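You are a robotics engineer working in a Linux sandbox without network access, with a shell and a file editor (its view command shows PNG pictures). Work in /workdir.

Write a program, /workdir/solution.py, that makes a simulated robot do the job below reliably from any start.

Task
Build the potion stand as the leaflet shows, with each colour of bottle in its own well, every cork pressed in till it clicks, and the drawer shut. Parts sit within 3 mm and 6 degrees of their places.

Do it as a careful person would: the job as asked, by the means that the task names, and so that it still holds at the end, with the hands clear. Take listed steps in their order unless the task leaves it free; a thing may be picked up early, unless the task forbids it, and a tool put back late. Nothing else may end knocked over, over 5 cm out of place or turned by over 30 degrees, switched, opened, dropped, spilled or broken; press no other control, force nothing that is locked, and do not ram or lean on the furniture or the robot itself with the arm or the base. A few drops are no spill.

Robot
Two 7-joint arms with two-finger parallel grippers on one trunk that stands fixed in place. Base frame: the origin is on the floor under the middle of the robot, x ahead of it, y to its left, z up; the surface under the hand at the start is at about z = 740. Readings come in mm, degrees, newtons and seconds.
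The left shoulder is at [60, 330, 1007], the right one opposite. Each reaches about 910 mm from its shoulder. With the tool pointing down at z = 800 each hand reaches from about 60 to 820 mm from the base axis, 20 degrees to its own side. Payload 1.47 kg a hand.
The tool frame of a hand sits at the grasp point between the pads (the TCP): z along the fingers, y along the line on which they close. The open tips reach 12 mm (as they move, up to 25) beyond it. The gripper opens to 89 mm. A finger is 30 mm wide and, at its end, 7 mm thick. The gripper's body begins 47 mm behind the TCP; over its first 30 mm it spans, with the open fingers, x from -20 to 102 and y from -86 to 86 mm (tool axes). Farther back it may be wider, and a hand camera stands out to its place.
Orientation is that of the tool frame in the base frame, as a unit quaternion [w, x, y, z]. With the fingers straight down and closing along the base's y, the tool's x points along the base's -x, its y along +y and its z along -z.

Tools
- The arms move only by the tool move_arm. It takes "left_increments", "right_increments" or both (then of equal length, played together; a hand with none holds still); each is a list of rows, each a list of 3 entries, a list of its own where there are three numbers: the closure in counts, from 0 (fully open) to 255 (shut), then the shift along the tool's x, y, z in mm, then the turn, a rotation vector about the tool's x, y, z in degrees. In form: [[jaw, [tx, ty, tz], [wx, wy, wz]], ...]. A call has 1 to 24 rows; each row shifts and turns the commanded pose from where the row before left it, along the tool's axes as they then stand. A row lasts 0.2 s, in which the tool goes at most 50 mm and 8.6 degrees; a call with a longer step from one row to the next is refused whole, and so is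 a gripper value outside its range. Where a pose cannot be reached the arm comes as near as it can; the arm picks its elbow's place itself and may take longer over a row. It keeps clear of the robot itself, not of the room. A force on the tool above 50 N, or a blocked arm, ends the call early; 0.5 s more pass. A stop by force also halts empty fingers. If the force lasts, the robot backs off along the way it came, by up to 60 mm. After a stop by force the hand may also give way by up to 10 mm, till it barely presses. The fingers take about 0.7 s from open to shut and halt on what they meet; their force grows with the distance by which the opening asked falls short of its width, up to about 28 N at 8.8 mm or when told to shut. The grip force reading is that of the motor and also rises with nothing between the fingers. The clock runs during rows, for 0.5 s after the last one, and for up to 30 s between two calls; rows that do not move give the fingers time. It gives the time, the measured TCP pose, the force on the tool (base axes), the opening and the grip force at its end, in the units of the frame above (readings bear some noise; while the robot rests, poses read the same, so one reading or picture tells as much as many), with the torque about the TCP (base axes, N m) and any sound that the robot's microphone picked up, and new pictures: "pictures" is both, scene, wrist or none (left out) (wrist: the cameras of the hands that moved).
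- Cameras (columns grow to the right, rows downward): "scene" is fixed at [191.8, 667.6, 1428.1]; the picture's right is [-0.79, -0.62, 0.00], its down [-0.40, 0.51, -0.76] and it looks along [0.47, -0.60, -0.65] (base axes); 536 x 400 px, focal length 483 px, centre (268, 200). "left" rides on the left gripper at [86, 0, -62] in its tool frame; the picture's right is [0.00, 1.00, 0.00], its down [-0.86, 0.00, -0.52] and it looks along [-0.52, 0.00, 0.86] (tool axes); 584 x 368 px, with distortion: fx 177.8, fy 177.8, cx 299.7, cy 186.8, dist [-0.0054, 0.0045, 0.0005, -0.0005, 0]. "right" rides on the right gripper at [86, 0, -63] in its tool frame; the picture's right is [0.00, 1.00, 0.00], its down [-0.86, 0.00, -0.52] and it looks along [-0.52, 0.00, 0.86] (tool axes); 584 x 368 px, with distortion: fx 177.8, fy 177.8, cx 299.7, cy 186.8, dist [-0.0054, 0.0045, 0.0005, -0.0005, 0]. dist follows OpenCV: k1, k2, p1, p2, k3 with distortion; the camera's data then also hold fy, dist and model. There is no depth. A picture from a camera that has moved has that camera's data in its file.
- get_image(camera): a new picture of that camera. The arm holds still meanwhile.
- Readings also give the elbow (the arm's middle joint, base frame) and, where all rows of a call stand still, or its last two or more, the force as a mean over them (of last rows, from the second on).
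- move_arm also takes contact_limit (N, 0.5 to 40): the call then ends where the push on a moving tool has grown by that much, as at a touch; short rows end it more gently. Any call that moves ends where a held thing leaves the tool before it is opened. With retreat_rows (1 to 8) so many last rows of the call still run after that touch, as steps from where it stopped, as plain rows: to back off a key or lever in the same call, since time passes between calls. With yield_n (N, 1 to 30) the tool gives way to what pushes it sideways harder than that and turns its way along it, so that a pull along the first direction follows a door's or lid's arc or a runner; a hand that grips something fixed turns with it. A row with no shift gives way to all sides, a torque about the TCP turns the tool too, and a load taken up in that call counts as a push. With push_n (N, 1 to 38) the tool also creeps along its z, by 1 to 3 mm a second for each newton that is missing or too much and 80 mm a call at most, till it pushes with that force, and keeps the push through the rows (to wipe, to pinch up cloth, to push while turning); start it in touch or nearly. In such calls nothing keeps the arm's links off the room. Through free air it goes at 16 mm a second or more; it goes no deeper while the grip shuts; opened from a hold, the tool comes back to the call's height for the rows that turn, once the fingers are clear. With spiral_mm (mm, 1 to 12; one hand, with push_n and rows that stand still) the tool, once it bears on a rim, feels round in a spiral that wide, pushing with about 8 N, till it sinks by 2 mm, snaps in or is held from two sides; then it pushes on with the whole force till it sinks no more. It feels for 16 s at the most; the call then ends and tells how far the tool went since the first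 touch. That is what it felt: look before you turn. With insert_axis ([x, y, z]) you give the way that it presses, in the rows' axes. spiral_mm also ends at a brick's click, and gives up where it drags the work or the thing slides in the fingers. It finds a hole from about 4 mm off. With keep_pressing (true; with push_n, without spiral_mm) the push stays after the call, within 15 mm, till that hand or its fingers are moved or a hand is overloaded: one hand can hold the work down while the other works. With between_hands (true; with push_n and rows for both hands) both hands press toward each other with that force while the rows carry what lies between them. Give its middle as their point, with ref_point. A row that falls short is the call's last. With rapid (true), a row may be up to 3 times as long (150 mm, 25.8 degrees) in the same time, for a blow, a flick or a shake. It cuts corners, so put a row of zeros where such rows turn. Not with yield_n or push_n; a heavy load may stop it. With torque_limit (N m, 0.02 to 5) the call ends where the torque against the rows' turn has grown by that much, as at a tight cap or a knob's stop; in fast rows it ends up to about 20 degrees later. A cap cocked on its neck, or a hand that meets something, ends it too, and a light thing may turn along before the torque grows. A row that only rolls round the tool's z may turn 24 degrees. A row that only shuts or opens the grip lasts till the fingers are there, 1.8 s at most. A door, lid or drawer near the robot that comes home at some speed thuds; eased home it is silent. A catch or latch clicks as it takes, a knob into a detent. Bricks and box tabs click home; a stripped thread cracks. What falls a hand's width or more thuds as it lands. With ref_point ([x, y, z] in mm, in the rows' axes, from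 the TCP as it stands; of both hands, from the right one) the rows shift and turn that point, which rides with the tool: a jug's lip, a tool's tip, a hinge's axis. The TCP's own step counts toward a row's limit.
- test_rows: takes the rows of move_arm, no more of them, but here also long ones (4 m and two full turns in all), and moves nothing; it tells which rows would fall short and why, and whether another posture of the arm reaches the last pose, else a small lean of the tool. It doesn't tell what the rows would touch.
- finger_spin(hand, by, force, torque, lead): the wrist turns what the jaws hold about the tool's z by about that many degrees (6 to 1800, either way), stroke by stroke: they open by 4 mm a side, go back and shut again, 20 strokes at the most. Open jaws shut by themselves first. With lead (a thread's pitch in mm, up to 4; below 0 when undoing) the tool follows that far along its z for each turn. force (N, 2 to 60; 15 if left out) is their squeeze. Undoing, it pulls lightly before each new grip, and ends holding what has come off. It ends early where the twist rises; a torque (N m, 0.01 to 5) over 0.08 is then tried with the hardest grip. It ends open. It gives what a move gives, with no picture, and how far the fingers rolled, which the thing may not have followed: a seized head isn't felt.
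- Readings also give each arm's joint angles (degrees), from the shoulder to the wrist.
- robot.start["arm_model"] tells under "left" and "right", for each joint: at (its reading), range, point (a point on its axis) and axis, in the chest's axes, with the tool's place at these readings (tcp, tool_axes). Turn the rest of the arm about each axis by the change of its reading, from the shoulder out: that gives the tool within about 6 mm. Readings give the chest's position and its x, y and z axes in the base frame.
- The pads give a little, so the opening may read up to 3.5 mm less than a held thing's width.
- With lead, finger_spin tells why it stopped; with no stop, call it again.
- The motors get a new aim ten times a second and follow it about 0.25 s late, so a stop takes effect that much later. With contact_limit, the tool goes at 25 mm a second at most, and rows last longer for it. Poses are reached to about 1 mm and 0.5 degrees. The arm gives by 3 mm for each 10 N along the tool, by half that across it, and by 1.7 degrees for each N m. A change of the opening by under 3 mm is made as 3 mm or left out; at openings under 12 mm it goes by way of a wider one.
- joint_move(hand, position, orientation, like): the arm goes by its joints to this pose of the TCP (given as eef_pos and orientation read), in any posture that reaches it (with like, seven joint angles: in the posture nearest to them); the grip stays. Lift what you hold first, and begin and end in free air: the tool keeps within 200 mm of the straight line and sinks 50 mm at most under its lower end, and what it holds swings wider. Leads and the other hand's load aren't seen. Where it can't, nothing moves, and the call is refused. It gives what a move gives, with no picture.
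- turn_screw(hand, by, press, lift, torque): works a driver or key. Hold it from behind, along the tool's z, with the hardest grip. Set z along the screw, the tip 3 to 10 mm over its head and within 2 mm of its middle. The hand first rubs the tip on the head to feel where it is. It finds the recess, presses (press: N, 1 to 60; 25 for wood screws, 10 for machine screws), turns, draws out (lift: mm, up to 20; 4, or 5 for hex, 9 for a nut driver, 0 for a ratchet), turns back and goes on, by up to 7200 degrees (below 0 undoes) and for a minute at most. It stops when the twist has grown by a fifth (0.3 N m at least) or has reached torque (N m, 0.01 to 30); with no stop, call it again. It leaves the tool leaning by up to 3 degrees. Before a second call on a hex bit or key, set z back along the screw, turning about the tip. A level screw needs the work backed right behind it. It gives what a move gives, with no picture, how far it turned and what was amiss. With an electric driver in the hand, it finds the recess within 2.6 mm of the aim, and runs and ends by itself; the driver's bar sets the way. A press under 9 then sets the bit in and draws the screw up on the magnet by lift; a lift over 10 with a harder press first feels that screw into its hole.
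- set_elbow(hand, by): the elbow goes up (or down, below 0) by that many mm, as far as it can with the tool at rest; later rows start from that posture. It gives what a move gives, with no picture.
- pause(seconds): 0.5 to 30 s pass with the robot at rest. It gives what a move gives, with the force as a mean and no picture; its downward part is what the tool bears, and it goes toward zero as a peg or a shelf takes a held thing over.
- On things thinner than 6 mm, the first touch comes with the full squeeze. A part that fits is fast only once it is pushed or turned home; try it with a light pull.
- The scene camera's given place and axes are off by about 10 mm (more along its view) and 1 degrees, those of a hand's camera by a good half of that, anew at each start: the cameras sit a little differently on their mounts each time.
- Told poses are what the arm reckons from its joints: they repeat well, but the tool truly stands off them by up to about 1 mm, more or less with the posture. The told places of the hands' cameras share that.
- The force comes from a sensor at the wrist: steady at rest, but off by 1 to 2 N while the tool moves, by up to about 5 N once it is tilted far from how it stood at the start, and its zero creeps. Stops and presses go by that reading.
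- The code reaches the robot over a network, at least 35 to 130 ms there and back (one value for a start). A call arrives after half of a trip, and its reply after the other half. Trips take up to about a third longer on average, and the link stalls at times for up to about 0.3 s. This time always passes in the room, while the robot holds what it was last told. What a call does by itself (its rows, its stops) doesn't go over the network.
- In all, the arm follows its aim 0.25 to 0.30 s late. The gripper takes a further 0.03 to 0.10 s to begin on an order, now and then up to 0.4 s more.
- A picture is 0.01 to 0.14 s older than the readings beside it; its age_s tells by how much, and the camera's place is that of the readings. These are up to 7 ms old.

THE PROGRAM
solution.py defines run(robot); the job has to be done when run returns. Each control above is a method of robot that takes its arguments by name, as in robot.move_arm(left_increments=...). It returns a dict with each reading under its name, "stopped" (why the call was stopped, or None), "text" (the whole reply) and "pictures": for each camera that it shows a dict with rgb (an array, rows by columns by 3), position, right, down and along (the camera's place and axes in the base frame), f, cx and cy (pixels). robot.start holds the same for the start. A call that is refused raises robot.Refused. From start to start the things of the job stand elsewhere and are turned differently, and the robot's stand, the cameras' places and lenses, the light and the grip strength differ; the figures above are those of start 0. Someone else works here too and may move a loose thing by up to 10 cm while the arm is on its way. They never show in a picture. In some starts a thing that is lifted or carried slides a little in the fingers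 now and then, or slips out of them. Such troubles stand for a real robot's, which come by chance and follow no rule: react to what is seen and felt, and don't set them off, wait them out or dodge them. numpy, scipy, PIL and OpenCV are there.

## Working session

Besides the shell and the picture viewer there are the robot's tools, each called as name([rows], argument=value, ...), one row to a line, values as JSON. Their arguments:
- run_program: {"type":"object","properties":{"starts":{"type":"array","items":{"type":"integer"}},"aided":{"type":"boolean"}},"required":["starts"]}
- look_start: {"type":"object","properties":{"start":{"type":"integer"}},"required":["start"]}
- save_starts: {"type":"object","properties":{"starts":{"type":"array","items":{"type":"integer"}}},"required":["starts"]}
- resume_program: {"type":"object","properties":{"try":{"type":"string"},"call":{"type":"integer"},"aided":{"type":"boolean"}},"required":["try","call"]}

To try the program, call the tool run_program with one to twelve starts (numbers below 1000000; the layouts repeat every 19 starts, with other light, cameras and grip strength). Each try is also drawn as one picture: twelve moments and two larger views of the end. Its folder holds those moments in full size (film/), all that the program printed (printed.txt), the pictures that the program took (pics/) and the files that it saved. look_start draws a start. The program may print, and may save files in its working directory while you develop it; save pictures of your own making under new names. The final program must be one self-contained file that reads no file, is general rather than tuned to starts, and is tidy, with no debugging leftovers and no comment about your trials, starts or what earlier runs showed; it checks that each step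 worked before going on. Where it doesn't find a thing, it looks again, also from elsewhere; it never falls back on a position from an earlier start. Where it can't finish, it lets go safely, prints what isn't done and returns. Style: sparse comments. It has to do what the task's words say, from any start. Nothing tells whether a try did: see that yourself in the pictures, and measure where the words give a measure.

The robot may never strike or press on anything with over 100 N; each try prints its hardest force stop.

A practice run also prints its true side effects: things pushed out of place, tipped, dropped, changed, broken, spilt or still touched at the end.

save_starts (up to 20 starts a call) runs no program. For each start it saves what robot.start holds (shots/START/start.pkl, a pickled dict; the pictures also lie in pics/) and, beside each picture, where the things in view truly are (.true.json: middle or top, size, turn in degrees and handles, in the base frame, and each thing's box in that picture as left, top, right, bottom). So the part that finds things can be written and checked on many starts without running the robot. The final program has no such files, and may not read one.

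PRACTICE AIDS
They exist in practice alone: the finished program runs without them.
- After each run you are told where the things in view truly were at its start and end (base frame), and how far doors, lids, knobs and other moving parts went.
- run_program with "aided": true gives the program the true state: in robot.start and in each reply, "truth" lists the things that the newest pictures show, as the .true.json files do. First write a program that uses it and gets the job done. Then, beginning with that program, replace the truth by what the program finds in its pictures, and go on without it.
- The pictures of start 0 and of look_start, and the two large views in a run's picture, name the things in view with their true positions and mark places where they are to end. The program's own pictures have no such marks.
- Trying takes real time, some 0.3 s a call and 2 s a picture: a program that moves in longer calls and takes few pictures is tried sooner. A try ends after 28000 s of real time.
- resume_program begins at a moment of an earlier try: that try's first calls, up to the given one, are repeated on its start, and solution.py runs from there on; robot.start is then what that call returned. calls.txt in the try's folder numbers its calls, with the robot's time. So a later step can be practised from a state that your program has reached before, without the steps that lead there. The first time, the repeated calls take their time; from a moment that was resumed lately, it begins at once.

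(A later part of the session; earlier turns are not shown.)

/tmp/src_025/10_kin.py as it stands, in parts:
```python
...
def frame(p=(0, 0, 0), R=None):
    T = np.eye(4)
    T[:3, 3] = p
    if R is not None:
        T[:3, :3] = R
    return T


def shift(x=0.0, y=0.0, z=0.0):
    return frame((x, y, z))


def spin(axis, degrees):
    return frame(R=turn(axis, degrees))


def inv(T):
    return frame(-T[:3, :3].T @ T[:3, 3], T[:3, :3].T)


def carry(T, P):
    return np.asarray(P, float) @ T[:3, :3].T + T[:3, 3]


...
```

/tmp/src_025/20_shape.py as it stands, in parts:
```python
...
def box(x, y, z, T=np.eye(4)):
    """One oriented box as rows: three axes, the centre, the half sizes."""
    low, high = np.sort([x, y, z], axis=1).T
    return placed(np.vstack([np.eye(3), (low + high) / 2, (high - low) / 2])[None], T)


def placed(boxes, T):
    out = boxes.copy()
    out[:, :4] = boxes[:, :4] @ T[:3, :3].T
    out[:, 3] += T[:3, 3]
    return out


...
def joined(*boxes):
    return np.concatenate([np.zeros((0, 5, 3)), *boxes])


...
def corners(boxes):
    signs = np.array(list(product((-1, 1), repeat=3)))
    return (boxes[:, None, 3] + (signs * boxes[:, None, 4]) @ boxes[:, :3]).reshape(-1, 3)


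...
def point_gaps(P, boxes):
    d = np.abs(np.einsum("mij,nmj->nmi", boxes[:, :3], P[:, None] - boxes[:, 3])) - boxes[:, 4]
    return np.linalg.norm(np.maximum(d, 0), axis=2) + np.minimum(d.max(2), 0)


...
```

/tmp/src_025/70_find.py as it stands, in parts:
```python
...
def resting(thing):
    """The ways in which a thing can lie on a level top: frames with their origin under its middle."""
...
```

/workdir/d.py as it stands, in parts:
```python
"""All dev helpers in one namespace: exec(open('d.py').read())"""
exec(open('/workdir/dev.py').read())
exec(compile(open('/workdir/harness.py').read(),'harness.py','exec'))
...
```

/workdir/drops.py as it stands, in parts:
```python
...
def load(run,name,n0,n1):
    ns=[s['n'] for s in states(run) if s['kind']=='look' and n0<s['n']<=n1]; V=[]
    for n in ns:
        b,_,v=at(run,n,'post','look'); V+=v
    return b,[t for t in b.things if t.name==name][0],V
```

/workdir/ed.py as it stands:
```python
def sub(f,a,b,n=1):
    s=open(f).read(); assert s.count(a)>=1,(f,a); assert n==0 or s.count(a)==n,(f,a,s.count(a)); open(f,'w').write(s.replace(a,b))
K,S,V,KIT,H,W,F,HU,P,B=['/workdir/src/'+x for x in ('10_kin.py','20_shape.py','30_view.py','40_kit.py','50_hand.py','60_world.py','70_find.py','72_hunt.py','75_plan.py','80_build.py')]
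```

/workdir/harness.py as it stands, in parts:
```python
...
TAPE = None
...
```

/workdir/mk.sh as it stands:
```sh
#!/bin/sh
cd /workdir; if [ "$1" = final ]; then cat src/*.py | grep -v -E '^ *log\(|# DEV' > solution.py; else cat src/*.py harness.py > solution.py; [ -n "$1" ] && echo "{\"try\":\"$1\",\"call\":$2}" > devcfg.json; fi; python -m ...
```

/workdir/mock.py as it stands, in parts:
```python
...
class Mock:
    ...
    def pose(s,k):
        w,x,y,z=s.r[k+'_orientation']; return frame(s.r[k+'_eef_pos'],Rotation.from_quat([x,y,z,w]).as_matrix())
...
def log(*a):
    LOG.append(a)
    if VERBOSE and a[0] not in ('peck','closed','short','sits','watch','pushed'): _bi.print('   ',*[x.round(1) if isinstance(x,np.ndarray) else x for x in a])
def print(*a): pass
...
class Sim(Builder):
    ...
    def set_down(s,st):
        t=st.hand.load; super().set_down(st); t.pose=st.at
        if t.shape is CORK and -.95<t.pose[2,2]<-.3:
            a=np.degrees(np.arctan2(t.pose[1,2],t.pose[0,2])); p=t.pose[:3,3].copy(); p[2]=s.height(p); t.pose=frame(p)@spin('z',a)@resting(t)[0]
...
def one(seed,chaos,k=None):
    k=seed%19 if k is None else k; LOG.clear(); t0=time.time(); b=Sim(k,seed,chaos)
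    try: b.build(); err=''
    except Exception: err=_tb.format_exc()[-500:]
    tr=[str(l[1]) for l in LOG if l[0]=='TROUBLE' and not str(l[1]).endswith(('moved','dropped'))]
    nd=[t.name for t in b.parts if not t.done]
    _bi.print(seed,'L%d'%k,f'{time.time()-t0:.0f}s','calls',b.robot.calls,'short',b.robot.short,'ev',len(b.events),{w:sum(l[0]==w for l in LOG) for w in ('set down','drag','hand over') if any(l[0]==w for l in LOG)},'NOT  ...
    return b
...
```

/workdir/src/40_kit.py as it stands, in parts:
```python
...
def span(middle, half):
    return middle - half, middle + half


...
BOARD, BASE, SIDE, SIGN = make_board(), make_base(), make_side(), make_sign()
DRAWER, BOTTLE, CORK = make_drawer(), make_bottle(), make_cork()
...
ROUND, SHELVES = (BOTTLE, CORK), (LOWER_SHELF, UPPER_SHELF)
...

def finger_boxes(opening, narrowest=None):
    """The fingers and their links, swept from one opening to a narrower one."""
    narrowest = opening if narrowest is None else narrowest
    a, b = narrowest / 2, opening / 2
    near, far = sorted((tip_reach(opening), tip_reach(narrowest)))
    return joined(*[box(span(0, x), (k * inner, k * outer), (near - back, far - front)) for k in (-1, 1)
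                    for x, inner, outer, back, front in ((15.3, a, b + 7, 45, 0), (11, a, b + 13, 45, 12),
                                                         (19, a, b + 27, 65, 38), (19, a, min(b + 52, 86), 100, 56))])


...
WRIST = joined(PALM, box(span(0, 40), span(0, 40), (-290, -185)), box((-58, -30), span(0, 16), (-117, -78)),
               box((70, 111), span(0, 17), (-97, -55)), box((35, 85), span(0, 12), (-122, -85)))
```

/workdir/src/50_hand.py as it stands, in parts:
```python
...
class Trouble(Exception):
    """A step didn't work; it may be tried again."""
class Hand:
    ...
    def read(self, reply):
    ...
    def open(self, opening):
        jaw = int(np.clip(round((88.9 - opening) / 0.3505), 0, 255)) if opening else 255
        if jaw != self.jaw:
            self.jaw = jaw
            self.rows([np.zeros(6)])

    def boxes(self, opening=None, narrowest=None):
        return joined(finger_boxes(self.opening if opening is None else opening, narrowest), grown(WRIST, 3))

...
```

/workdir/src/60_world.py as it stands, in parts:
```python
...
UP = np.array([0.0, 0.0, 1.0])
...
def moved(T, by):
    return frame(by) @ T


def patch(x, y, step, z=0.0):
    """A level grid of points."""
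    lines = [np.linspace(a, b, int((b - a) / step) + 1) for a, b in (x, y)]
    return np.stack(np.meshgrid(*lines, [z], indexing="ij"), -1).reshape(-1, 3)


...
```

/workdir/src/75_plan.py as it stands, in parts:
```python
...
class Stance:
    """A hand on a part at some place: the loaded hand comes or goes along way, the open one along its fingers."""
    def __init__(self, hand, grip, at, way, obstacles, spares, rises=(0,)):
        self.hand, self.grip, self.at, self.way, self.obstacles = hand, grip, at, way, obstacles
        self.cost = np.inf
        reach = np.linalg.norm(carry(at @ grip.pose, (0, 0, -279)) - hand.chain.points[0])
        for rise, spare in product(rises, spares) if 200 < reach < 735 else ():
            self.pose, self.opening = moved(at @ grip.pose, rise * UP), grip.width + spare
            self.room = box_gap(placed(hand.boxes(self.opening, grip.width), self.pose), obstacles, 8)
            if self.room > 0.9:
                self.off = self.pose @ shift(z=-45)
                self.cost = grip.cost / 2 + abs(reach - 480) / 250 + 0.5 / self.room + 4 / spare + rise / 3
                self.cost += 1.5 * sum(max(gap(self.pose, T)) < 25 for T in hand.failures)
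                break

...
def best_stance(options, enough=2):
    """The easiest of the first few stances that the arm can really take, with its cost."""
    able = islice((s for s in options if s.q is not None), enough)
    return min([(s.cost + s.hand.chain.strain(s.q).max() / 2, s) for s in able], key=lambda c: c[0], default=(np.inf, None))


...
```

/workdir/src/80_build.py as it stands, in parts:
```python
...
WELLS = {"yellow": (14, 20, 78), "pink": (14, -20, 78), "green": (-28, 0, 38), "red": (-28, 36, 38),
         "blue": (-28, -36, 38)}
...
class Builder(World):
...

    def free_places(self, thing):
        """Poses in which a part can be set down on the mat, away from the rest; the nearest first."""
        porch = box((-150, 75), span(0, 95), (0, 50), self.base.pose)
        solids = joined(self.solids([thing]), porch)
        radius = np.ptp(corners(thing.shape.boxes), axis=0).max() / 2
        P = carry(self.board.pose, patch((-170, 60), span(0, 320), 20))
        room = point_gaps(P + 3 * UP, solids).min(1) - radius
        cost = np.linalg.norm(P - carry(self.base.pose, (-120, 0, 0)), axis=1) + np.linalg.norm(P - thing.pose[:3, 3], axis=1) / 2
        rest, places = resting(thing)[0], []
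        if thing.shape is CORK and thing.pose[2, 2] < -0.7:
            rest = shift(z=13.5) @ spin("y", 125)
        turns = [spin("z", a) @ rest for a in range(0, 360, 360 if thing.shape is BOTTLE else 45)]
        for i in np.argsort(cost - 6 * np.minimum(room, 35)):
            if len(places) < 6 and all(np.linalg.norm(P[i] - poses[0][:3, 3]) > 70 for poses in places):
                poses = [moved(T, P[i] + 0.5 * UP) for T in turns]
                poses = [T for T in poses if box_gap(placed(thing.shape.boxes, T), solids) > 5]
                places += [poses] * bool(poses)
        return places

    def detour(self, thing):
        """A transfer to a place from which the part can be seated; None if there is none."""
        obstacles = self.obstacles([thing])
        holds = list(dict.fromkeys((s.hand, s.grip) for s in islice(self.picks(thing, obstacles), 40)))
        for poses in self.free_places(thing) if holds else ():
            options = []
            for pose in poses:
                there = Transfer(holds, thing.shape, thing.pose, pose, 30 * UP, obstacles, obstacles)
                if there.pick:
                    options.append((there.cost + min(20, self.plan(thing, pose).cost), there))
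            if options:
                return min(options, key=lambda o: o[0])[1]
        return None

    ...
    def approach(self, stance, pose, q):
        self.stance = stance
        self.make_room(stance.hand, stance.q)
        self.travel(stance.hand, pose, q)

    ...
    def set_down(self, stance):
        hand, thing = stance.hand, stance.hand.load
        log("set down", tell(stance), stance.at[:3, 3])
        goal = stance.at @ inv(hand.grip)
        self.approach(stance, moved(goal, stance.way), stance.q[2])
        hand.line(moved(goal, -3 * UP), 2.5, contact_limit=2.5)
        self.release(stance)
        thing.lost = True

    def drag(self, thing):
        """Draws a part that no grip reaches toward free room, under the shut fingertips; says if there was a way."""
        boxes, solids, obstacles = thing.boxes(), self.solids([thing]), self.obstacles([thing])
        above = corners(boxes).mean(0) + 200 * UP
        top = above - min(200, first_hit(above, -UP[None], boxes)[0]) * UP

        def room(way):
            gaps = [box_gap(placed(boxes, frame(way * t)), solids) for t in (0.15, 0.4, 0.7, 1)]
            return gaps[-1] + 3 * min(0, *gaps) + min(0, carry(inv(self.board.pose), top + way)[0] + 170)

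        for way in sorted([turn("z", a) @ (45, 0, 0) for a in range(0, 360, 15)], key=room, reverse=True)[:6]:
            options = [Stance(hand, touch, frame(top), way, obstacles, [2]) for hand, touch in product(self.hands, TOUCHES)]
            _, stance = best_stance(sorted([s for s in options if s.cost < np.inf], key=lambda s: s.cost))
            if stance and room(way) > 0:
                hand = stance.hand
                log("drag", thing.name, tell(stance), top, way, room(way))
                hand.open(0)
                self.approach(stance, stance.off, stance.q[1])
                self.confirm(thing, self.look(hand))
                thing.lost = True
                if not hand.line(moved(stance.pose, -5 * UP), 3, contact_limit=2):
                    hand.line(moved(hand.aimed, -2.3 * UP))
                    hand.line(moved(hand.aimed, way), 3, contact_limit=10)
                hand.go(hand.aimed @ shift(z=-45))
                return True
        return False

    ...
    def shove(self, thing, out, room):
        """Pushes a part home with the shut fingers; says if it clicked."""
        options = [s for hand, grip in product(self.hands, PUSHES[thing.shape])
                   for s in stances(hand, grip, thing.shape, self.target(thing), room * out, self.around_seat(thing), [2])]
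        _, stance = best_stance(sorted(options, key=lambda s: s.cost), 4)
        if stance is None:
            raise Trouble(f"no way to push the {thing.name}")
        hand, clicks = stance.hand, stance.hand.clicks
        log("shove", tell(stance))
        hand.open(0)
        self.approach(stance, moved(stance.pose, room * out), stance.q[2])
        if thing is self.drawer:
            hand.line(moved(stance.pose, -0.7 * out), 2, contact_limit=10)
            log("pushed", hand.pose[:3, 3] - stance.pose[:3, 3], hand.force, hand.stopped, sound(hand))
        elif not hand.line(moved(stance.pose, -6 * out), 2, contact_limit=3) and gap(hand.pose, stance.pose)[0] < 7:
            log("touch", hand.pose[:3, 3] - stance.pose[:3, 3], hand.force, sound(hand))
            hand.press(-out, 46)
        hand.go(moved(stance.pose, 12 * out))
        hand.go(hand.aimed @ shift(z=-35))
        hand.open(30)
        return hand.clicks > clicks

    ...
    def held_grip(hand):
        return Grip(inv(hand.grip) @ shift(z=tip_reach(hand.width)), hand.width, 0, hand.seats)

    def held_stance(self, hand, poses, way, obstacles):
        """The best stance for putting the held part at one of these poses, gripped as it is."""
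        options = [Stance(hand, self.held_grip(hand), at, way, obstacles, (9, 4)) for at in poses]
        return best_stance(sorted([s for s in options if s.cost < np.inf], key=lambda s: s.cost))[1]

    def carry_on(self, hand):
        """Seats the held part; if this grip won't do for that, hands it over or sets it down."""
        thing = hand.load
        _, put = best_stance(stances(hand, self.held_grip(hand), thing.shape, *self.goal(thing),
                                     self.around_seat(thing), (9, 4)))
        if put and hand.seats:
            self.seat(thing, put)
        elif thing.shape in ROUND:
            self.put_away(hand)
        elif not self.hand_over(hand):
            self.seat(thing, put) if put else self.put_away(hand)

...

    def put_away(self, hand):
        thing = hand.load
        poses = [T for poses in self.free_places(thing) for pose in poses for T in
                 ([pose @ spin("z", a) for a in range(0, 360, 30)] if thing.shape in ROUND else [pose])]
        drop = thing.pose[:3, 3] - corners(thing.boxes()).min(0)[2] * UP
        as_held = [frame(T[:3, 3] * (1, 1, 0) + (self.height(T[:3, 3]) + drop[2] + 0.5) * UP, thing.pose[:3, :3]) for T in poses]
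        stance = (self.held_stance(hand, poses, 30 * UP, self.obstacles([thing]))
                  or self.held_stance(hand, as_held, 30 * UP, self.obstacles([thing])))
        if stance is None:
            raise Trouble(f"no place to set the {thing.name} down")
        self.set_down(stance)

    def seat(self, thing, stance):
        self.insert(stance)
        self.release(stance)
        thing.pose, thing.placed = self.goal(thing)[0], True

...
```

```bash
cd /workdir && cat src/20_shape.py && export OMP_NUM_THREADS=1 && python - <<'E' 2>&1 | head -50
__name__='x'
exec(open('mock.py').read())
import cProfile,pstats
pr=cProfile.Profile(); pr.enable(); one(14,0); pr.disable()
pstats.Stats(pr).sort_stats('cumtime').print_stats(32)
E
```

```text
# ---------------------------------------------------------------- solids

def box(x, y, z, T=np.eye(4)):
    """One oriented box as rows: three axes, the centre, the half sizes."""
    low, high = np.sort([x, y, z], axis=1).T
    return placed(np.vstack([np.eye(3), (low + high) / 2, (high - low) / 2])[None], T)


def placed(boxes, T):
    out = boxes.copy()
    out[:, :4] = boxes[:, :4] @ T[:3, :3].T
    out[:, 3] += T[:3, 3]
    return out


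def grown(boxes, by):
    out = boxes.copy()
    out[:, 4] = np.maximum(out[:, 4] + by, 0.05)
    return out


def joined(*boxes):
    return np.concatenate([np.zeros((0, 5, 3)), *boxes])


def drum(r, z, T=np.eye(4)):
    return joined(*[box((-r, r), (-0.41 * r, 0.41 * r), z, T @ spin("z", a)) for a in (0, 45, 90, 135)])


def corners(boxes):
    signs = np.array(list(product((-1, 1), repeat=3)))
    return (boxes[:, None, 3] + (signs * boxes[:, None, 4]) @ boxes[:, :3]).reshape(-1, 3)


def first_hit(origin, rays, boxes):
    """How far along each ray, in ray lengths, it enters the nearest box."""
    if not len(boxes):
        return np.full(len(rays), np.inf)
    if len(rays) > 2000:
        return np.concatenate([first_hit(origin, rays[i:i + 2000], boxes) for i in range(0, len(rays), 2000)])
    o = np.einsum("mij,mj->im", boxes[:, :3], origin - boxes[:, 3])
    near, far = 0.0, np.inf
    for k in range(3):
        d = 1 / (rays @ boxes[:, k].T + 1e-12)
        middle, half = -o[k] * d, boxes[:, 4, k] * np.abs(d)
        near, far = np.maximum(near, middle - half), np.minimum(far, middle + half)
    return np.where(near < far, near, np.inf).min(1)


def point_gaps(P, boxes):
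    d = np.abs(np.einsum("mij,nmj->nmi", boxes[:, :3], P[:, None] - boxes[:, 3])) - boxes[:, 4]
    return np.linalg.norm(np.maximum(d, 0), axis=2) + np.minimum(d.max(2), 0)


def box_gap(A, B, enough=30.0):
    """The least distance between two sets of boxes along their separating axes."""
    if not len(A) or not len(B):
        return enough
    apart = np.linalg.norm(A[:, None, 3] - B[:, 3], axis=2)
    i, j = np.nonzero(apart - np.linalg.norm(A[:, 4], axis=1)[:, None] - np.linalg.norm(B[:, 4], axis=1) < enough)
    if not len(i):
        return enough
    a, b = A[i], B[j]
    skew = unit(np.cross(a[:, :3, None], b[:, None, :3]).reshape(-1, 9, 3))
    axes = np.concatenate([a[:, :3], b[:, :3], skew], 1)
    reach = sum((np.abs(axes @ s[:, :3].transpose(0, 2, 1)) * s[:, None, 4]).sum(2) for s in (a, b))
    gaps = np.abs(np.einsum("nki,ni->nk", axes, a[:, 3] - b[:, 3])) - reach
    return min(enough, np.where(np.linalg.norm(axes, axis=2) > 0.5, gaps, -1e9).max(1).min())


def rectangle(x, y):
    return [(x[0], y[0]), (x[1], y[0]), (x[1], y[1]), (x[0], y[1])]


def circle(x, y, r, n=24):
    return [(x + r * np.cos(a), y + r * np.sin(a)) for a in np.arange(n) * 2 * np.pi / n]


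class Shape:
    """Edge samples for the cameras, and boxes for occlusion and clearance.

    A sample holds a point, its step along the edge and the normals of the two faces that meet there.
    Its style: drawn as an outline only; brighter than what lies behind; first face brighter than the second.
    """

    def __init__(self, *boxes):
        self.samples, self.styles, self.boxes = np.zeros((0, 4, 3)), np.zeros((0, 3)), joined(*boxes)

    def edge(self, a, b, n1, n2, style=(0, 0, 0), T=np.eye(4), pitch=3.0):
        a, b = np.asarray(a, float), np.asarray(b, float)
        n = max(1, int(np.linalg.norm(b - a) / pitch + 0.3))
        rows = np.array([[a + (b - a) * (i + 0.5) / n, (b - a) / n, n1, n2] for i in range(n)]) @ T[:3, :3].T
        rows[:, 0] += T[:3, 3]
        self.samples = np.concatenate([self.samples, rows])
        self.styles = np.concatenate([self.styles, np.tile(style, (n, 1))])

    def rim(self, outline, z, up=1, style=(0, 0, 0), T=np.eye(4)):
        """A loop of edges round a face; anticlockwise for a solid, clockwise for a hole. With no up it is painted."""
        for a, b in zip(outline, outline[1:] + outline[:1]):
            wall = unit((b[1] - a[1], a[0] - b[0], 0))
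            self.edge((*a, z), (*b, z), (0, 0, up) if up else wall, wall, style, T)

    def prism(self, outline, z, style=(0, 0, 0), T=np.eye(4)):
        self.rim(outline, z[0], -1, style, T)
        self.rim(outline, z[1], 1, style, T)
        for a, b, c in zip(outline[-1:] + outline[:-1], outline, outline[1:] + outline[:1]):
            n1, n2 = unit((b[1] - a[1], a[0] - b[0], 0)), unit((c[1] - b[1], b[0] - c[0], 0))
            if np.cross(n1, n2)[2] > 0.5:
                self.edge((*b, z[0]), (*b, z[1]), n1, n2, (0, style[1], 0), T)

    def lathe(self, profile, marks=(), T=np.eye(4), n=24):
        """A solid of revolution from (radius, height) pairs; marks are painted rings."""
        profile = np.array(profile, float)
        slope = np.diff(profile, axis=0)
        normals = unit(np.c_[slope[:, 1], -slope[:, 0]])
        half = np.pi / n

        def at(rz, a):
            return rz[0] * np.cos(a), rz[0] * np.sin(a), rz[1]

        for a in np.arange(n) * 2 * half:
            for p, q, m in zip(profile, profile[1:], normals):
                if abs(m[0]) > 0.3:
                    self.edge(at(p, a), at(q, a), at(m, a - half), at(m, a + half), (1, 0, 0), T)
            rings = list(zip(profile[1:], normals, normals[1:])) + [(p, (1, 0), (1, 0)) for p in marks]
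            for p, m1, m2 in rings:
                smooth = 0.7 < np.dot(m1, m2) < 1
                chord = (p[0] / np.cos(half), p[1])
                self.edge(at(chord, a - half), at(chord, a + half), at(m1, a), at(m2, a), (smooth, 0, 0), T)


def compound(parts):
    """One rigid shape out of (shape, pose) pairs."""
    s = Shape(*[placed(shape.boxes, T) for shape, T in parts])
    s.samples = np.concatenate([shape.samples @ T[:3, :3].T + np.outer((1, 0, 0, 0), T[:3, 3]) for shape, T in parts])
    s.styles = np.concatenate([shape.styles for shape, _ in parts])
    return s
14 L14 114s calls 452 short 0 ev 0 {'set down': 2} ok  
         27434485 function calls (27427821 primitive calls) in 114.118 seconds

   Ordered by: cumulative time
   List reduced from 340 to 32 due to restriction <32>

   ncalls  tottime  percall  cumtime  percall filename:lineno(function)
        1    0.000    0.000  114.118  114.118 <string>:97(one)
        1    0.000    0.000  114.109  114.109 /workdir/src/80_build.py:642(build)
       16    0.000    0.000  112.856    7.054 /workdir/src/80_build.py:630(finish)
       36    0.001    0.000  112.856    3.135 /workdir/src/80_build.py:571(advance)
       18    0.001    0.000  103.328    5.740 /workdir/src/80_build.py:548(fetch)
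    46005   10.622    0.000   70.193    0.002 /workdir/src/20_shape.py:57(box_gap)
     6228    0.101    0.000   51.147    0.008 /workdir/src/75_plan.py:124(stances)
    15838    0.762    0.000   49.436    0.003 /workdir/src/75_plan.py:99(__init__)
       42    0.001    0.000   48.834    1.163 /workdir/src/80_build.py:340(approach)
       46    0.002    0.000   48.017    1.044 /workdir/src/60_world.py:145(travel)
       52    0.028    0.001   45.768    0.880 /workdir/src/60_world.py:111(route)
     1839    0.368    0.000   45.172    0.025 /workdir/src/60_world.py:59(clearance)
       16    0.000    0.000   41.009    2.563 /workdir/src/80_build.py:602(seat)
       16    0.003    0.000   40.846    2.553 /workdir/src/80_build.py:437(insert)
       23    0.037    0.002   34.116    1.483 /workdir/src/80_build.py:312(picks)
        7    0.004    0.001   32.400    4.629 /workdir/src/80_build.py:326(shut_in)
   610810   24.893    0.000   24.893    0.000 {method 'reduce' of 'numpy.ufunc' objects}
    50223    0.848    0.000   24.879    0.000 {built-in method builtins.sum}
   137574   14.916    0.000   24.030    0.000 /workdir/src/20_shape.py:68(<genexpr>)
       64    0.018    0.000   23.540    0.368 /workdir/src/75_plan.py:141(__init__)
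       48    0.005    0.000   21.646    0.451 /workdir/src/80_build.py:263(plan)
    44557    0.107    0.000   14.702    0.000 /workdir/src/50_hand.py:132(boxes)
     1974    3.275    0.002   14.353    0.007 /workdir/src/10_kin.py:98(solve)
    44557    0.901    0.000   14.075    0.000 /workdir/src/40_kit.py:130(finger_boxes)
        2    0.000    0.000   13.919    6.960 /workdir/src/80_build.py:520(move_aside)
   358146    3.509    0.000   12.468    0.000 /workdir/src/20_shape.py:5(box)
        2    0.001    0.000   11.630    5.815 /workdir/src/80_build.py:288(detour)
      318    0.048    0.000   10.943    0.034 /workdir/src/10_kin.py:125(postures)
      214    0.013    0.000   10.941    0.051 /workdir/src/75_plan.py:112(q)
```

```bash
cd /workdir && cp -r src /tmp/src_027 && export OMP_NUM_THREADS=1 && python - <<'E'
exec(open('/workdir/ed.py').read())
s=open(S).read()
a=s.index('def point_gaps'); b=s.index('def rectangle')
s=s[:a]+'''def point_gaps(P, boxes):
    axes = boxes[:, :3].transpose(1, 0, 2)
    d = np.abs(P @ axes.transpose(0, 2, 1) - (axes * boxes[:, 3]).sum(2)[:, None]) - boxes[:, 4].T[:, None]
    return np.sqrt((np.maximum(d, 0) ** 2).sum(0)) + np.minimum(d.max(0), 0)


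def box_gap(A, B, enough=30.0):
    """The least distance between two sets of boxes along their separating axes."""
    i, j = np.nonzero(point_gaps(A[:, 3], B) - np.linalg.norm(A[:, 4], axis=1)[:, None] < enough)
    a, b = A[i], B[j]
    R = np.einsum("nik,njk->ijn", a[:, :3], b[:, :3], order="C")
    t = np.einsum("nik,nk->in", a[:, :3], b[:, 3] - a[:, 3], order="C")[:, None]
    S, p, q, u, v = np.abs(R), a[:, 4].T[:, None], b[:, 4].T, [1, 2, 0], [2, 0, 1]
    faces = np.maximum(np.abs(t[:, 0]) - p[:, 0] - (S * q).sum(1), np.abs((t * R).sum(0)) - q - (S * p).sum(0))
    skew = np.abs(t[v] * R[u] - t[u] * R[v]) - p[u] * S[v] - p[v] * S[u] - q[u] * S[:, v] - q[v] * S[:, u]
    skew = np.where(S < 0.99999, skew / np.sqrt(np.maximum(1 - R * R, 1e-9)), -np.inf)
    return np.maximum(faces.max(0), skew.max((0, 1))).min(initial=enough)


'''+s[b:]
open(S,'w').write(s)
sub(KIT,'def finger_boxes(opening, narrowest=None):','@cache\ndef finger_boxes(opening, narrowest=None):')
E
python - <<'E'
import time
exec(open('/tmp/src_027/10_kin.py').read()); exec(open('/tmp/src_027/20_shape.py').read()); og,op=box_gap,point_gaps
exec(open('/workdir/dev.py').read())
rng=np.random.default_rng(0); d=[]; C=[]
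for k in range(2000):
    A=placed(joined(finger_boxes(30),WRIST),frame(rng.normal(size=3)*(100,100,50)+(0,0,120),Rotation.random(random_state=k).as_matrix() if k%2 else np.eye(3))); Bx=joined(BOARD.boxes,BOTTLE.boxes,SIDE.boxes,box(span(0,1500),span(0,1500),(-300,0)))
    C.append((A,Bx)); d.append((og(A,Bx),box_gap(A,Bx)))
d=np.array(d); e=d[:,1]-d[:,0]; print(np.abs(e).max(),(np.abs(e)>.01).sum(),d[np.abs(e)>.01][:10], np.abs(op(A[:,3],Bx)-point_gaps(A[:,3],Bx)).max(), box_gap(joined(),Bx),box_gap(A,joined()))
for f in og,box_gap:
    t=time.time(); [f(*c) for c in C]; print(time.time()-t)
E
```

```text
3.458163522337756 4 [[28.64 30.  ]
 [29.39 30.  ]
 [26.54 30.  ]
 [25.56 26.21]] 5.684341886080802e-14 30.0 30.0
1.1109089851379395
0.4703381061553955
```

```bash
cd /workdir && export OMP_NUM_THREADS=1 && python - <<'E'
exec(open('/workdir/ed.py').read())
s=open(B).read()
a=s.index('    def free_places'); b=s.index('    def detour')
s=s[:a]+'''    def free_places(self, thing):
        """Yields the poses in which a part can be set down on the mat, place by place; the handiest first."""
        porch = box((-150, 75), span(0, 95), (0, 50), self.base.pose)
        solids = joined(self.solids([thing]), porch)
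        radius = np.ptp(corners(thing.shape.boxes), axis=0).max() / 2
        P = carry(self.board.pose, patch((-170, 60), span(0, 320), 20))
        room = point_gaps(P + 3 * UP, solids).min(1) - radius
        ways = [np.linalg.norm(P - p, axis=1) for p in (carry(self.base.pose, (-120, 0, 0)), thing.pose[:3, 3])]
        rests = resting(thing)[:1 + (thing.shape is BOTTLE)]
        if thing.shape is CORK and thing.pose[2, 2] < -0.7:
            rests = [shift(z=13.5) @ spin("y", 125)]
        for rest in rests:
            turns, taken = [spin("z", a) @ rest for a in range(0, 360, 45)], []
            for p in P[np.argsort(ways[0] + ways[1] / 2 - 6 * np.minimum(room, 35))]:
                if len(taken) < 6 and all(np.linalg.norm(p - other) > 70 for other in taken):
                    poses = [moved(T, p + 0.5 * UP) for T in turns]
                    poses = [T for T in poses if box_gap(placed(thing.shape.boxes, T), solids) > 5]
                    if poses:
                        taken.append(p)
                        yield poses[:1] if thing.shape is BOTTLE and rest[2, 2] > 0.9 else poses

'''+s[b:]
a=s.index('    def put_away'); b=s.index('    def seat(')
s=s[:a]+'''    def put_away(self, hand):
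        """Sets the held part down as it rests best, or else just as it is held."""
        thing, obstacles = hand.load, self.obstacles([hand.load])
        places, lowest = list(self.free_places(thing)), corners(thing.boxes()).min(0)[2]
        height = self.board.pose[2, 3] + 0.5 + thing.pose[2, 3] - lowest
        as_held = [frame((*poses[0][:2, 3], height), thing.pose[:3, :3]) for poses in places]
        twins = [spin("z", a) for a in range(0, 360, 30 if thing.shape in ROUND else 360)]
        groups = [[pose @ twin for pose in poses for twin in twins] for poses in places] + [as_held]
        for rises, poses in product(((0, 1.5, 4), (10, 25)), groups):
            options = [Stance(hand, self.held_grip(hand), at, 30 * UP, obstacles, (9, 4), rises) for at in poses]
            _, stance = best_stance(options)
            if stance:
                return self.set_down(stance)
        raise Trouble(f"no place to set the {thing.name} down")

'''+s[b:]
a=s.index('    def held_stance'); b=s.index('    def carry_on')
s=s[:a]+s[b:]
open(B,'w').write(s)
sub(B,'''        goal = stance.at @ inv(hand.grip)
        self.approach(stance, moved(goal, stance.way), stance.q[2])''','''        goal = moved(stance.at @ inv(hand.grip), stance.rise * UP)
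        self.approach(stance, moved(goal, stance.way), stance.q[2])''')
sub(B,"best_stance(sorted([s for s in options if s.cost < np.inf], key=lambda s: s.cost))","best_stance(options)")
sub(B,"best_stance(sorted(options, key=lambda s: s.cost), 4)","best_stance(options, 4)")
sub(P,'''    able = islice((s for s in options if s.q is not None), enough)
''','''    able = islice((s for s in sorted(options, key=lambda s: s.cost) if s.cost < np.inf and s.q is not None), enough)
''')
sub(P,'''                self.off = self.pose @ shift(z=-45)
''','''                self.off, self.rise = self.pose @ shift(z=-45), rise
''')
sub(P,'''                self.cost += 1.5 * sum(''','''                self.cost += (12 - box_gap(placed(WRIST, self.pose), obstacles, 12)) / 6
                self.cost += 1.5 * sum(''')
E
grep -n "held_stance" src/*.py; (timeout 570 python mock.py 0 10 0 > o1.txt 2>&1 &) ; timeout 560 python mock.py 10 19 0 > o2.txt 2>&1; sleep 15; cat o1.txt o2.txt
```

```text
0 L0 27s calls 429 short 0 ev 0 {} ok  
1 L1 35s calls 420 short 0 ev 0 {} ok  
2 L2 45s calls 454 short 0 ev 0 {'set down': 1} ok  
3 L3 34s calls 448 short 0 ev 0 {'set down': 1} ok  
4 L4 34s calls 446 short 0 ev 0 {'set down': 1} ok  
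5 L5 44s calls 457 short 0 ev 0 {'set down': 1} ok  
6 L6 40s calls 451 short 0 ev 0 {'set down': 1} ok  
7 L7 32s calls 455 short 0 ev 0 {'set down': 1} ok  
8 L8 34s calls 477 short 0 ev 0 {'set down': 1} ok  
10 L10 41s calls 434 short 0 ev 0 {'set down': 1} ok  
11 L11 30s calls 438 short 0 ev 0 {} ok  
12 L12 38s calls 443 short 0 ev 0 {} ok  
13 L13 38s calls 473 short 0 ev 0 {'set down': 1} ok  
14 L14 44s calls 465 short 0 ev 0 {'set down': 2} ok  
15 L15 44s calls 450 short 0 ev 0 {} ok  
16 L16 27s calls 430 short 0 ev 0 {} ok  
17 L17 32s calls 431 short 0 ev 0 {} ok  
18 L18 18s calls 441 short 0 ev 0 {} ok  
```

```bash
cd /workdir && export OMP_NUM_THREADS=1; tail -1 o1.txt; (python mock.py 100 138 0.2 > o1.txt 2>&1 &) ; python mock.py 138 176 0.2 > o2.txt 2>&1; sleep 100
```

```text
8 L8 34s calls 477 short 0 ev 0 {'set down': 1} ok  
Still running in the background as job /tmp/bash_jobs.1000/b343296ca03a (pid 7634).
```

```bash
cd /workdir && cat o1.txt o2.txt | cut -c1-420; ps aux | grep mock | head
```

```text
100 L5 63s calls 516 short 0 ev 6 {'set down': 2} ok  
101 L6 56s calls 520 short 0 ev 5 {'set down': 2, 'drag': 2} ok  
102 L7 52s calls 503 short 0 ev 6 {'set down': 2} ok  
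103 L8 55s calls 525 short 0 ev 4 {'set down': 1, 'hand over': 1} ok  
104 L9 52s calls 511 short 0 ev 1 {'set down': 2, 'hand over': 1} ok  
105 L10 41s calls 462 short 0 ev 3 {'set down': 2} ok ['the cork of the blue bottle has shifted too far in the fingers'] 
106 L11 39s calls 507 short 0 ev 4 {'hand over': 1} ok  
107 L12 34s calls 482 short 0 ev 5 {'hand over': 1} ok  
108 L13 47s calls 558 short 0 ev 6 {'hand over': 3} ok  
109 L14 61s calls 576 short 0 ev 9 {'set down': 2, 'drag': 1, 'hand over': 2} ok  
110 L15 35s calls 464 short 0 ev 3 {} ok  
111 L16 54s calls 585 short 0 ev 12 {'set down': 2, 'drag': 3, 'hand over': 1} ok  
112 L17 47s calls 528 short 0 ev 7 {'set down': 1, 'drag': 2} ok  
113 L18 38s calls 474 short 0 ev 7 {} ok  
114 L0 26s calls 486 short 0 ev 5 {'drag': 1, 'hand over': 1} ok  
115 L1 46s calls 503 short 0 ev 6 {'hand over': 2} ok  
116 L2 65s calls 486 short 0 ev 5 {'set down': 2} NOT DONE ['cork of the blue bottle'] ['yellow bottle@[-16. 172.] z[0. 0. 1.]', 'green bottle@[-193.  210.] z[0. 0. 1.]', 'cork of the pi@[-73. 309.] z[ 0.5 -0.8  0. ]', 'cork of the bl@[-72. 110.] z[ 0.8 -0.6  0. ]', 'cork of the bl@[-71. -10.] z[ 0. -0. -1.]'] ['no grip for the cork of the blue bottle'] 
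117 L3 32s calls 472 short 0 ev 4 {'set down': 1} ok  
118 L4 31s calls 423 short 0 ev 4 {'hand over': 1} NOT DONE ['pink bottle', 'cork of the pink bottle'] ['three-well she@[-96. -91.] z[-0.5 -0.9  0. ]', 'pink bottle@[ 82. -26.] z[-0.7 -0.7  0. ]', 'blue bottle@[-31. 349.] z[-0.1 -1.   0. ]', 'blue bottle@[-63. 166.] z[0. 0. 1.]'] ['no grip for the pink bottle'] 
119 L5 41s calls 502 short 0 ev 8 {'set down': 1} ok  
120 L6 44s calls 514 short 0 ev 5 {'set down': 1, 'hand over': 1} ok  
121 L7 41s calls 430 short 0 ev 5 {} NOT DONE ['cork of the blue bottle'] ['pink bottle@[ 37. 320.] z[0. 0. 1.]', 'cork of the ye@[-245.  478.] z[0.2 1.  0. ]', 'cork of the pi@[-219.  491.] z[-0.8  0.7  0. ]', 'cork of the re@[-87.  78.] z[0. 0. 1.]', 'cork of the bl@[93. 21.] z[-0.8  0.7  0. ]'] ['no grip for the cork of the blue bottle'] 
122 L8 47s calls 524 short 0 ev 3 {'set down': 1, 'drag': 1, 'hand over': 1} ok  
123 L9 48s calls 519 short 0 ev 7 {'set down': 1} ok  
124 L10 41s calls 512 short 0 ev 6 {'set down': 2} ok  
125 L11 35s calls 462 short 0 ev 4 {'hand over': 1} NOT DONE ['cork of the blue bottle'] ['sign@[  16. -188.] z[-0.1 -1.   0. ]', 'yellow bottle@[-41. 455.] z[ 0.1 -1.   0. ]', 'green bottle@[ 98. 340.] z[0. 0. 1.]', 'cork of the bl@[-70. -11.] z[-0.4  0.9  0. ]'] ['no grip for the cork of the blue bottle'] 
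126 L12 35s calls 477 short 0 ev 2 {'hand over': 1} ok  
127 L13 52s calls 547 short 0 ev 8 {'set down': 3, 'drag': 1} NOT DONE ['sign'] ['sign@[ 85. -36.] z[-1.  0.  0.]', 'blue bottle@[-82. -33.] z[-0.3  1.   0. ]', 'blue bottle@[-121.  -54.] z[0.6 0.8 0. ]', 'blue bottle@[-227. -220.] z[1. 0. 0.]', 'cork of the pi@[-173.  232.] z[-0.9  0.4  0. ]', 'cork of the gr@[-89. 265.] z[ 0.  0. -1.]', 'cork of the re@[-88.  43.] z[0.9 0.5 0. ]', 'cork of the re@[-161.   27.] z[1.
128 L14 40s calls 547 short 0 ev 9 {'set down': 2, 'hand over': 1} ok  
138 L5 58s calls 508 short 0 ev 5 {'set down': 2} ok  
139 L6 31s calls 486 short 0 ev 5 {'set down': 1} ok  
140 L7 79s calls 491 short 0 ev 5 {'drag': 16} NOT DONE ['cork of the blue bottle'] ['drawer@[  21. -222.] z[0. 0. 1.]', 'pink bottle@[ 95. 259.] z[0. 0. 1.]', 'cork of the re@[-30. 117.] z[0. 0. 1.]', 'cork of the re@[82. 62.] z[0. 0. 1.]', 'cork of the re@[-94. 151.] z[0. 0. 1.]']  
141 L8 57s calls 522 short 0 ev 7 {} ok  
142 L9 61s calls 552 short 0 ev 4 {'set down': 3, 'drag': 1} ok  
143 L10 60s calls 481 short 0 ev 8 {'hand over': 1} ok  
144 L11 34s calls 506 short 0 ev 6 {'drag': 1} ok  
145 L12 30s calls 462 short 0 ev 3 {} ok  
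146 L13 32s calls 488 short 0 ev 3 {'set down': 1} NOT DONE ['sign'] ['sign@[ 84. -13.] z[1. 0. 0.]', 'red bottle@[  3. 173.] z[-1.   0.2  0. ]', 'blue bottle@[-76. 356.] z[0. 0. 1.]'] ['no grip for the sign'] 
147 L14 38s calls 511 short 0 ev 3 {'set down': 2, 'hand over': 1} ok  
148 L15 53s calls 503 short 0 ev 7 {'set down': 1} ok  
149 L16 43s calls 551 short 0 ev 7 {'set down': 3, 'drag': 1} ok  
150 L17 57s calls 514 short 0 ev 5 {'set down': 1, 'drag': 1, 'hand over': 1} ok  
151 L18 21s calls 455 short 0 ev 5 {} ok  
152 L0 21s calls 447 short 0 ev 2 {} ok  
153 L1 63s calls 574 short 0 ev 15 {'set down': 2, 'hand over': 1} NOT DONE ['sign'] ['sign@[ 87. -19.] z[ 1. -0.  0.]', 'drawer@[-86. -74.] z[-1.  -0.3  0. ]', 'drawer@[-79. -31.] z[1.  0.1 0. ]', 'drawer@[-83. -42.] z[-1.   0.1  0. ]', 'drawer@[-125. -126.] z[ 0.1 -1.   0. ]', 'drawer@[-116. -145.] z[ 0.4 -0.9  0. ]', 'pink bottle@[-252.  120.] z[0. 0. 1.]', 'green bottle@[-69. 173.] z[0. 0. 1.]', 'red bottle@[ 88.
154 L2 75s calls 623 short 0 ev 9 {'set down': 2, 'drag': 1, 'hand over': 1} ok  
155 L3 33s calls 471 short 0 ev 2 {'set down': 2} ok  
156 L4 35s calls 421 short 0 ev 5 {'hand over': 1} NOT DONE ['green bottle', 'cork of the green bottle'] ['left side@[-19. 155.] z[-0.6 -0.8  0. ]', 'yellow bottle@[-199.  154.] z[0. 0. 1.]', 'yellow bottle@[-126.  162.] z[0. 0. 1.]', 'green bottle@[ 58. 113.] z[0. 0. 1.]', 'cork of the pi@[-121.  353.] z[ 0.5 -0.9  0. ]'] ['no grip for the green bottle'] 
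157 L5 56s calls 567 short 0 ev 10 {'set down': 2, 'hand over': 1} ok  
158 L6 35s calls 469 short 0 ev 4 {'set down': 1} ok  
159 L7 34s calls 495 short 0 ev 6 {'set down': 1} ok  
160 L8 54s calls 522 short 0 ev 3 {'set down': 1, 'drag': 1, 'hand over': 1} ok  
161 L9 42s calls 514 short 0 ev 6 {'set down': 1} ok  
162 L10 29s calls 454 short 0 ev 4 {'set down': 1} ok  
163 L11 28s calls 494 short 0 ev 4 {'hand over': 1} ok  
164 L12 46s calls 544 short 0 ev 9 {'hand over': 2} ok  
165 L13 62s calls 611 short 0 ev 14 {'set down': 1, 'drag': 16, 'hand over': 2} NOT DONE ['yellow bottle', 'cork of the yellow bottle'] ['three-well she@[-182. -276.] z[ 0.7 -0.7  0. ]', 'drawer@[ -23. -190.] z[0.4 0.9 0. ]', 'yellow bottle@[78. 70.] z[-0. -1.  0.]', 'green bottle@[-186.  181.] z[0.3 1.  0. ]', 'green bottle@[-223.  106.] z[-0.4  0.9  0. ]', 'blue bottle@[-42. 104.] z[-0.9 -0.4  0. ]', 'blue bottle@[
166 L14 45s calls 547 short 0 ev 6 {'set down': 2, 'hand over': 2} ok  
agent     7951  0.0  0.0   4320  2652 ?        S    06:28   0:00 grep mock
```

```bash
cd /workdir && for r in runs/0*; do [ -f $r/printed.txt ] && grep -H -E "slipped out|turned in|left the" $r/printed.txt | sed 's|runs/||; s|/printed.txt||' | cut -c1-130; done | grep -v ^024 | head -40
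```

```text
019_start10:[186 311s] the two-well shelf slipped out of the right hand
020_start3:[257 388s] the drawer slipped out of the right hand
020_start5:[181 301s] the three-well shelf slipped out of the left hand
020_start7:[221 376s] the two-well shelf slipped out of the right hand
025_start11:[292 409s] the drawer slipped out of the right hand
025_start11:[331 473s] the drawer slipped out of the right hand
025_start11:[371 540s] the drawer slipped out of the right hand
025_start9:[350 508s] the drawer slipped out of the right hand
026_start33:[835 1188s] the cork of the blue bottle slipped out of the left hand
026_start35:[248 362s] the sign slipped out of the right hand
```

```bash
cd /workdir && pkill -f mock.py; cat > hook.py <<'E'
_rng = np.random.default_rng(int(abs(robot.start["left_eef_pos"][0] * 1000 + robot.start["right_eef_pos"][1] * 10))) if False else np.random.default_rng(int(abs(TAPE.start["left_eef_pos"][0] * 1000 + TAPE.start["right_eef_pos"][1] * 10)))
_plan = {str(_rng.choice(["sign", "sign", "sign", "three-well shelf", "two-well shelf", "drawer", "left side", "right side"])): int(_rng.integers(1, 3)),
         str(_rng.choice(list(WELLS))) + " bottle": int(_rng.integers(1, 4)),
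         "cork of the " + str(_rng.choice(list(WELLS))) + " bottle": int(_rng.integers(1, 4))}
print("drops", _plan)
def _wrap(name):
    old = getattr(Hand, name)
    def new(s, *a, **k):
        r = old(s, *a, **k)
        if s.load and s.load.name in _plan:
            _plan[s.load.name] -= 1
            if _plan[s.load.name] <= 0:
                del _plan[s.load.name]
                log("DROP", s.load.name, s.load.pose[:3, 3])
                s.open(s.width + 14)
                s.open(0)
        return r
    setattr(Hand, name, new)
_wrap("go"); _wrap("swing")
E
sed -i '1s/.*/_rng = np.random.default_rng(int(abs(TAPE.start["left_eef_pos"][0] * 1000 + TAPE.start["right_eef_pos"][1] * 10)))/' hook.py; ./mk.sh
```

```text
(no output)
```

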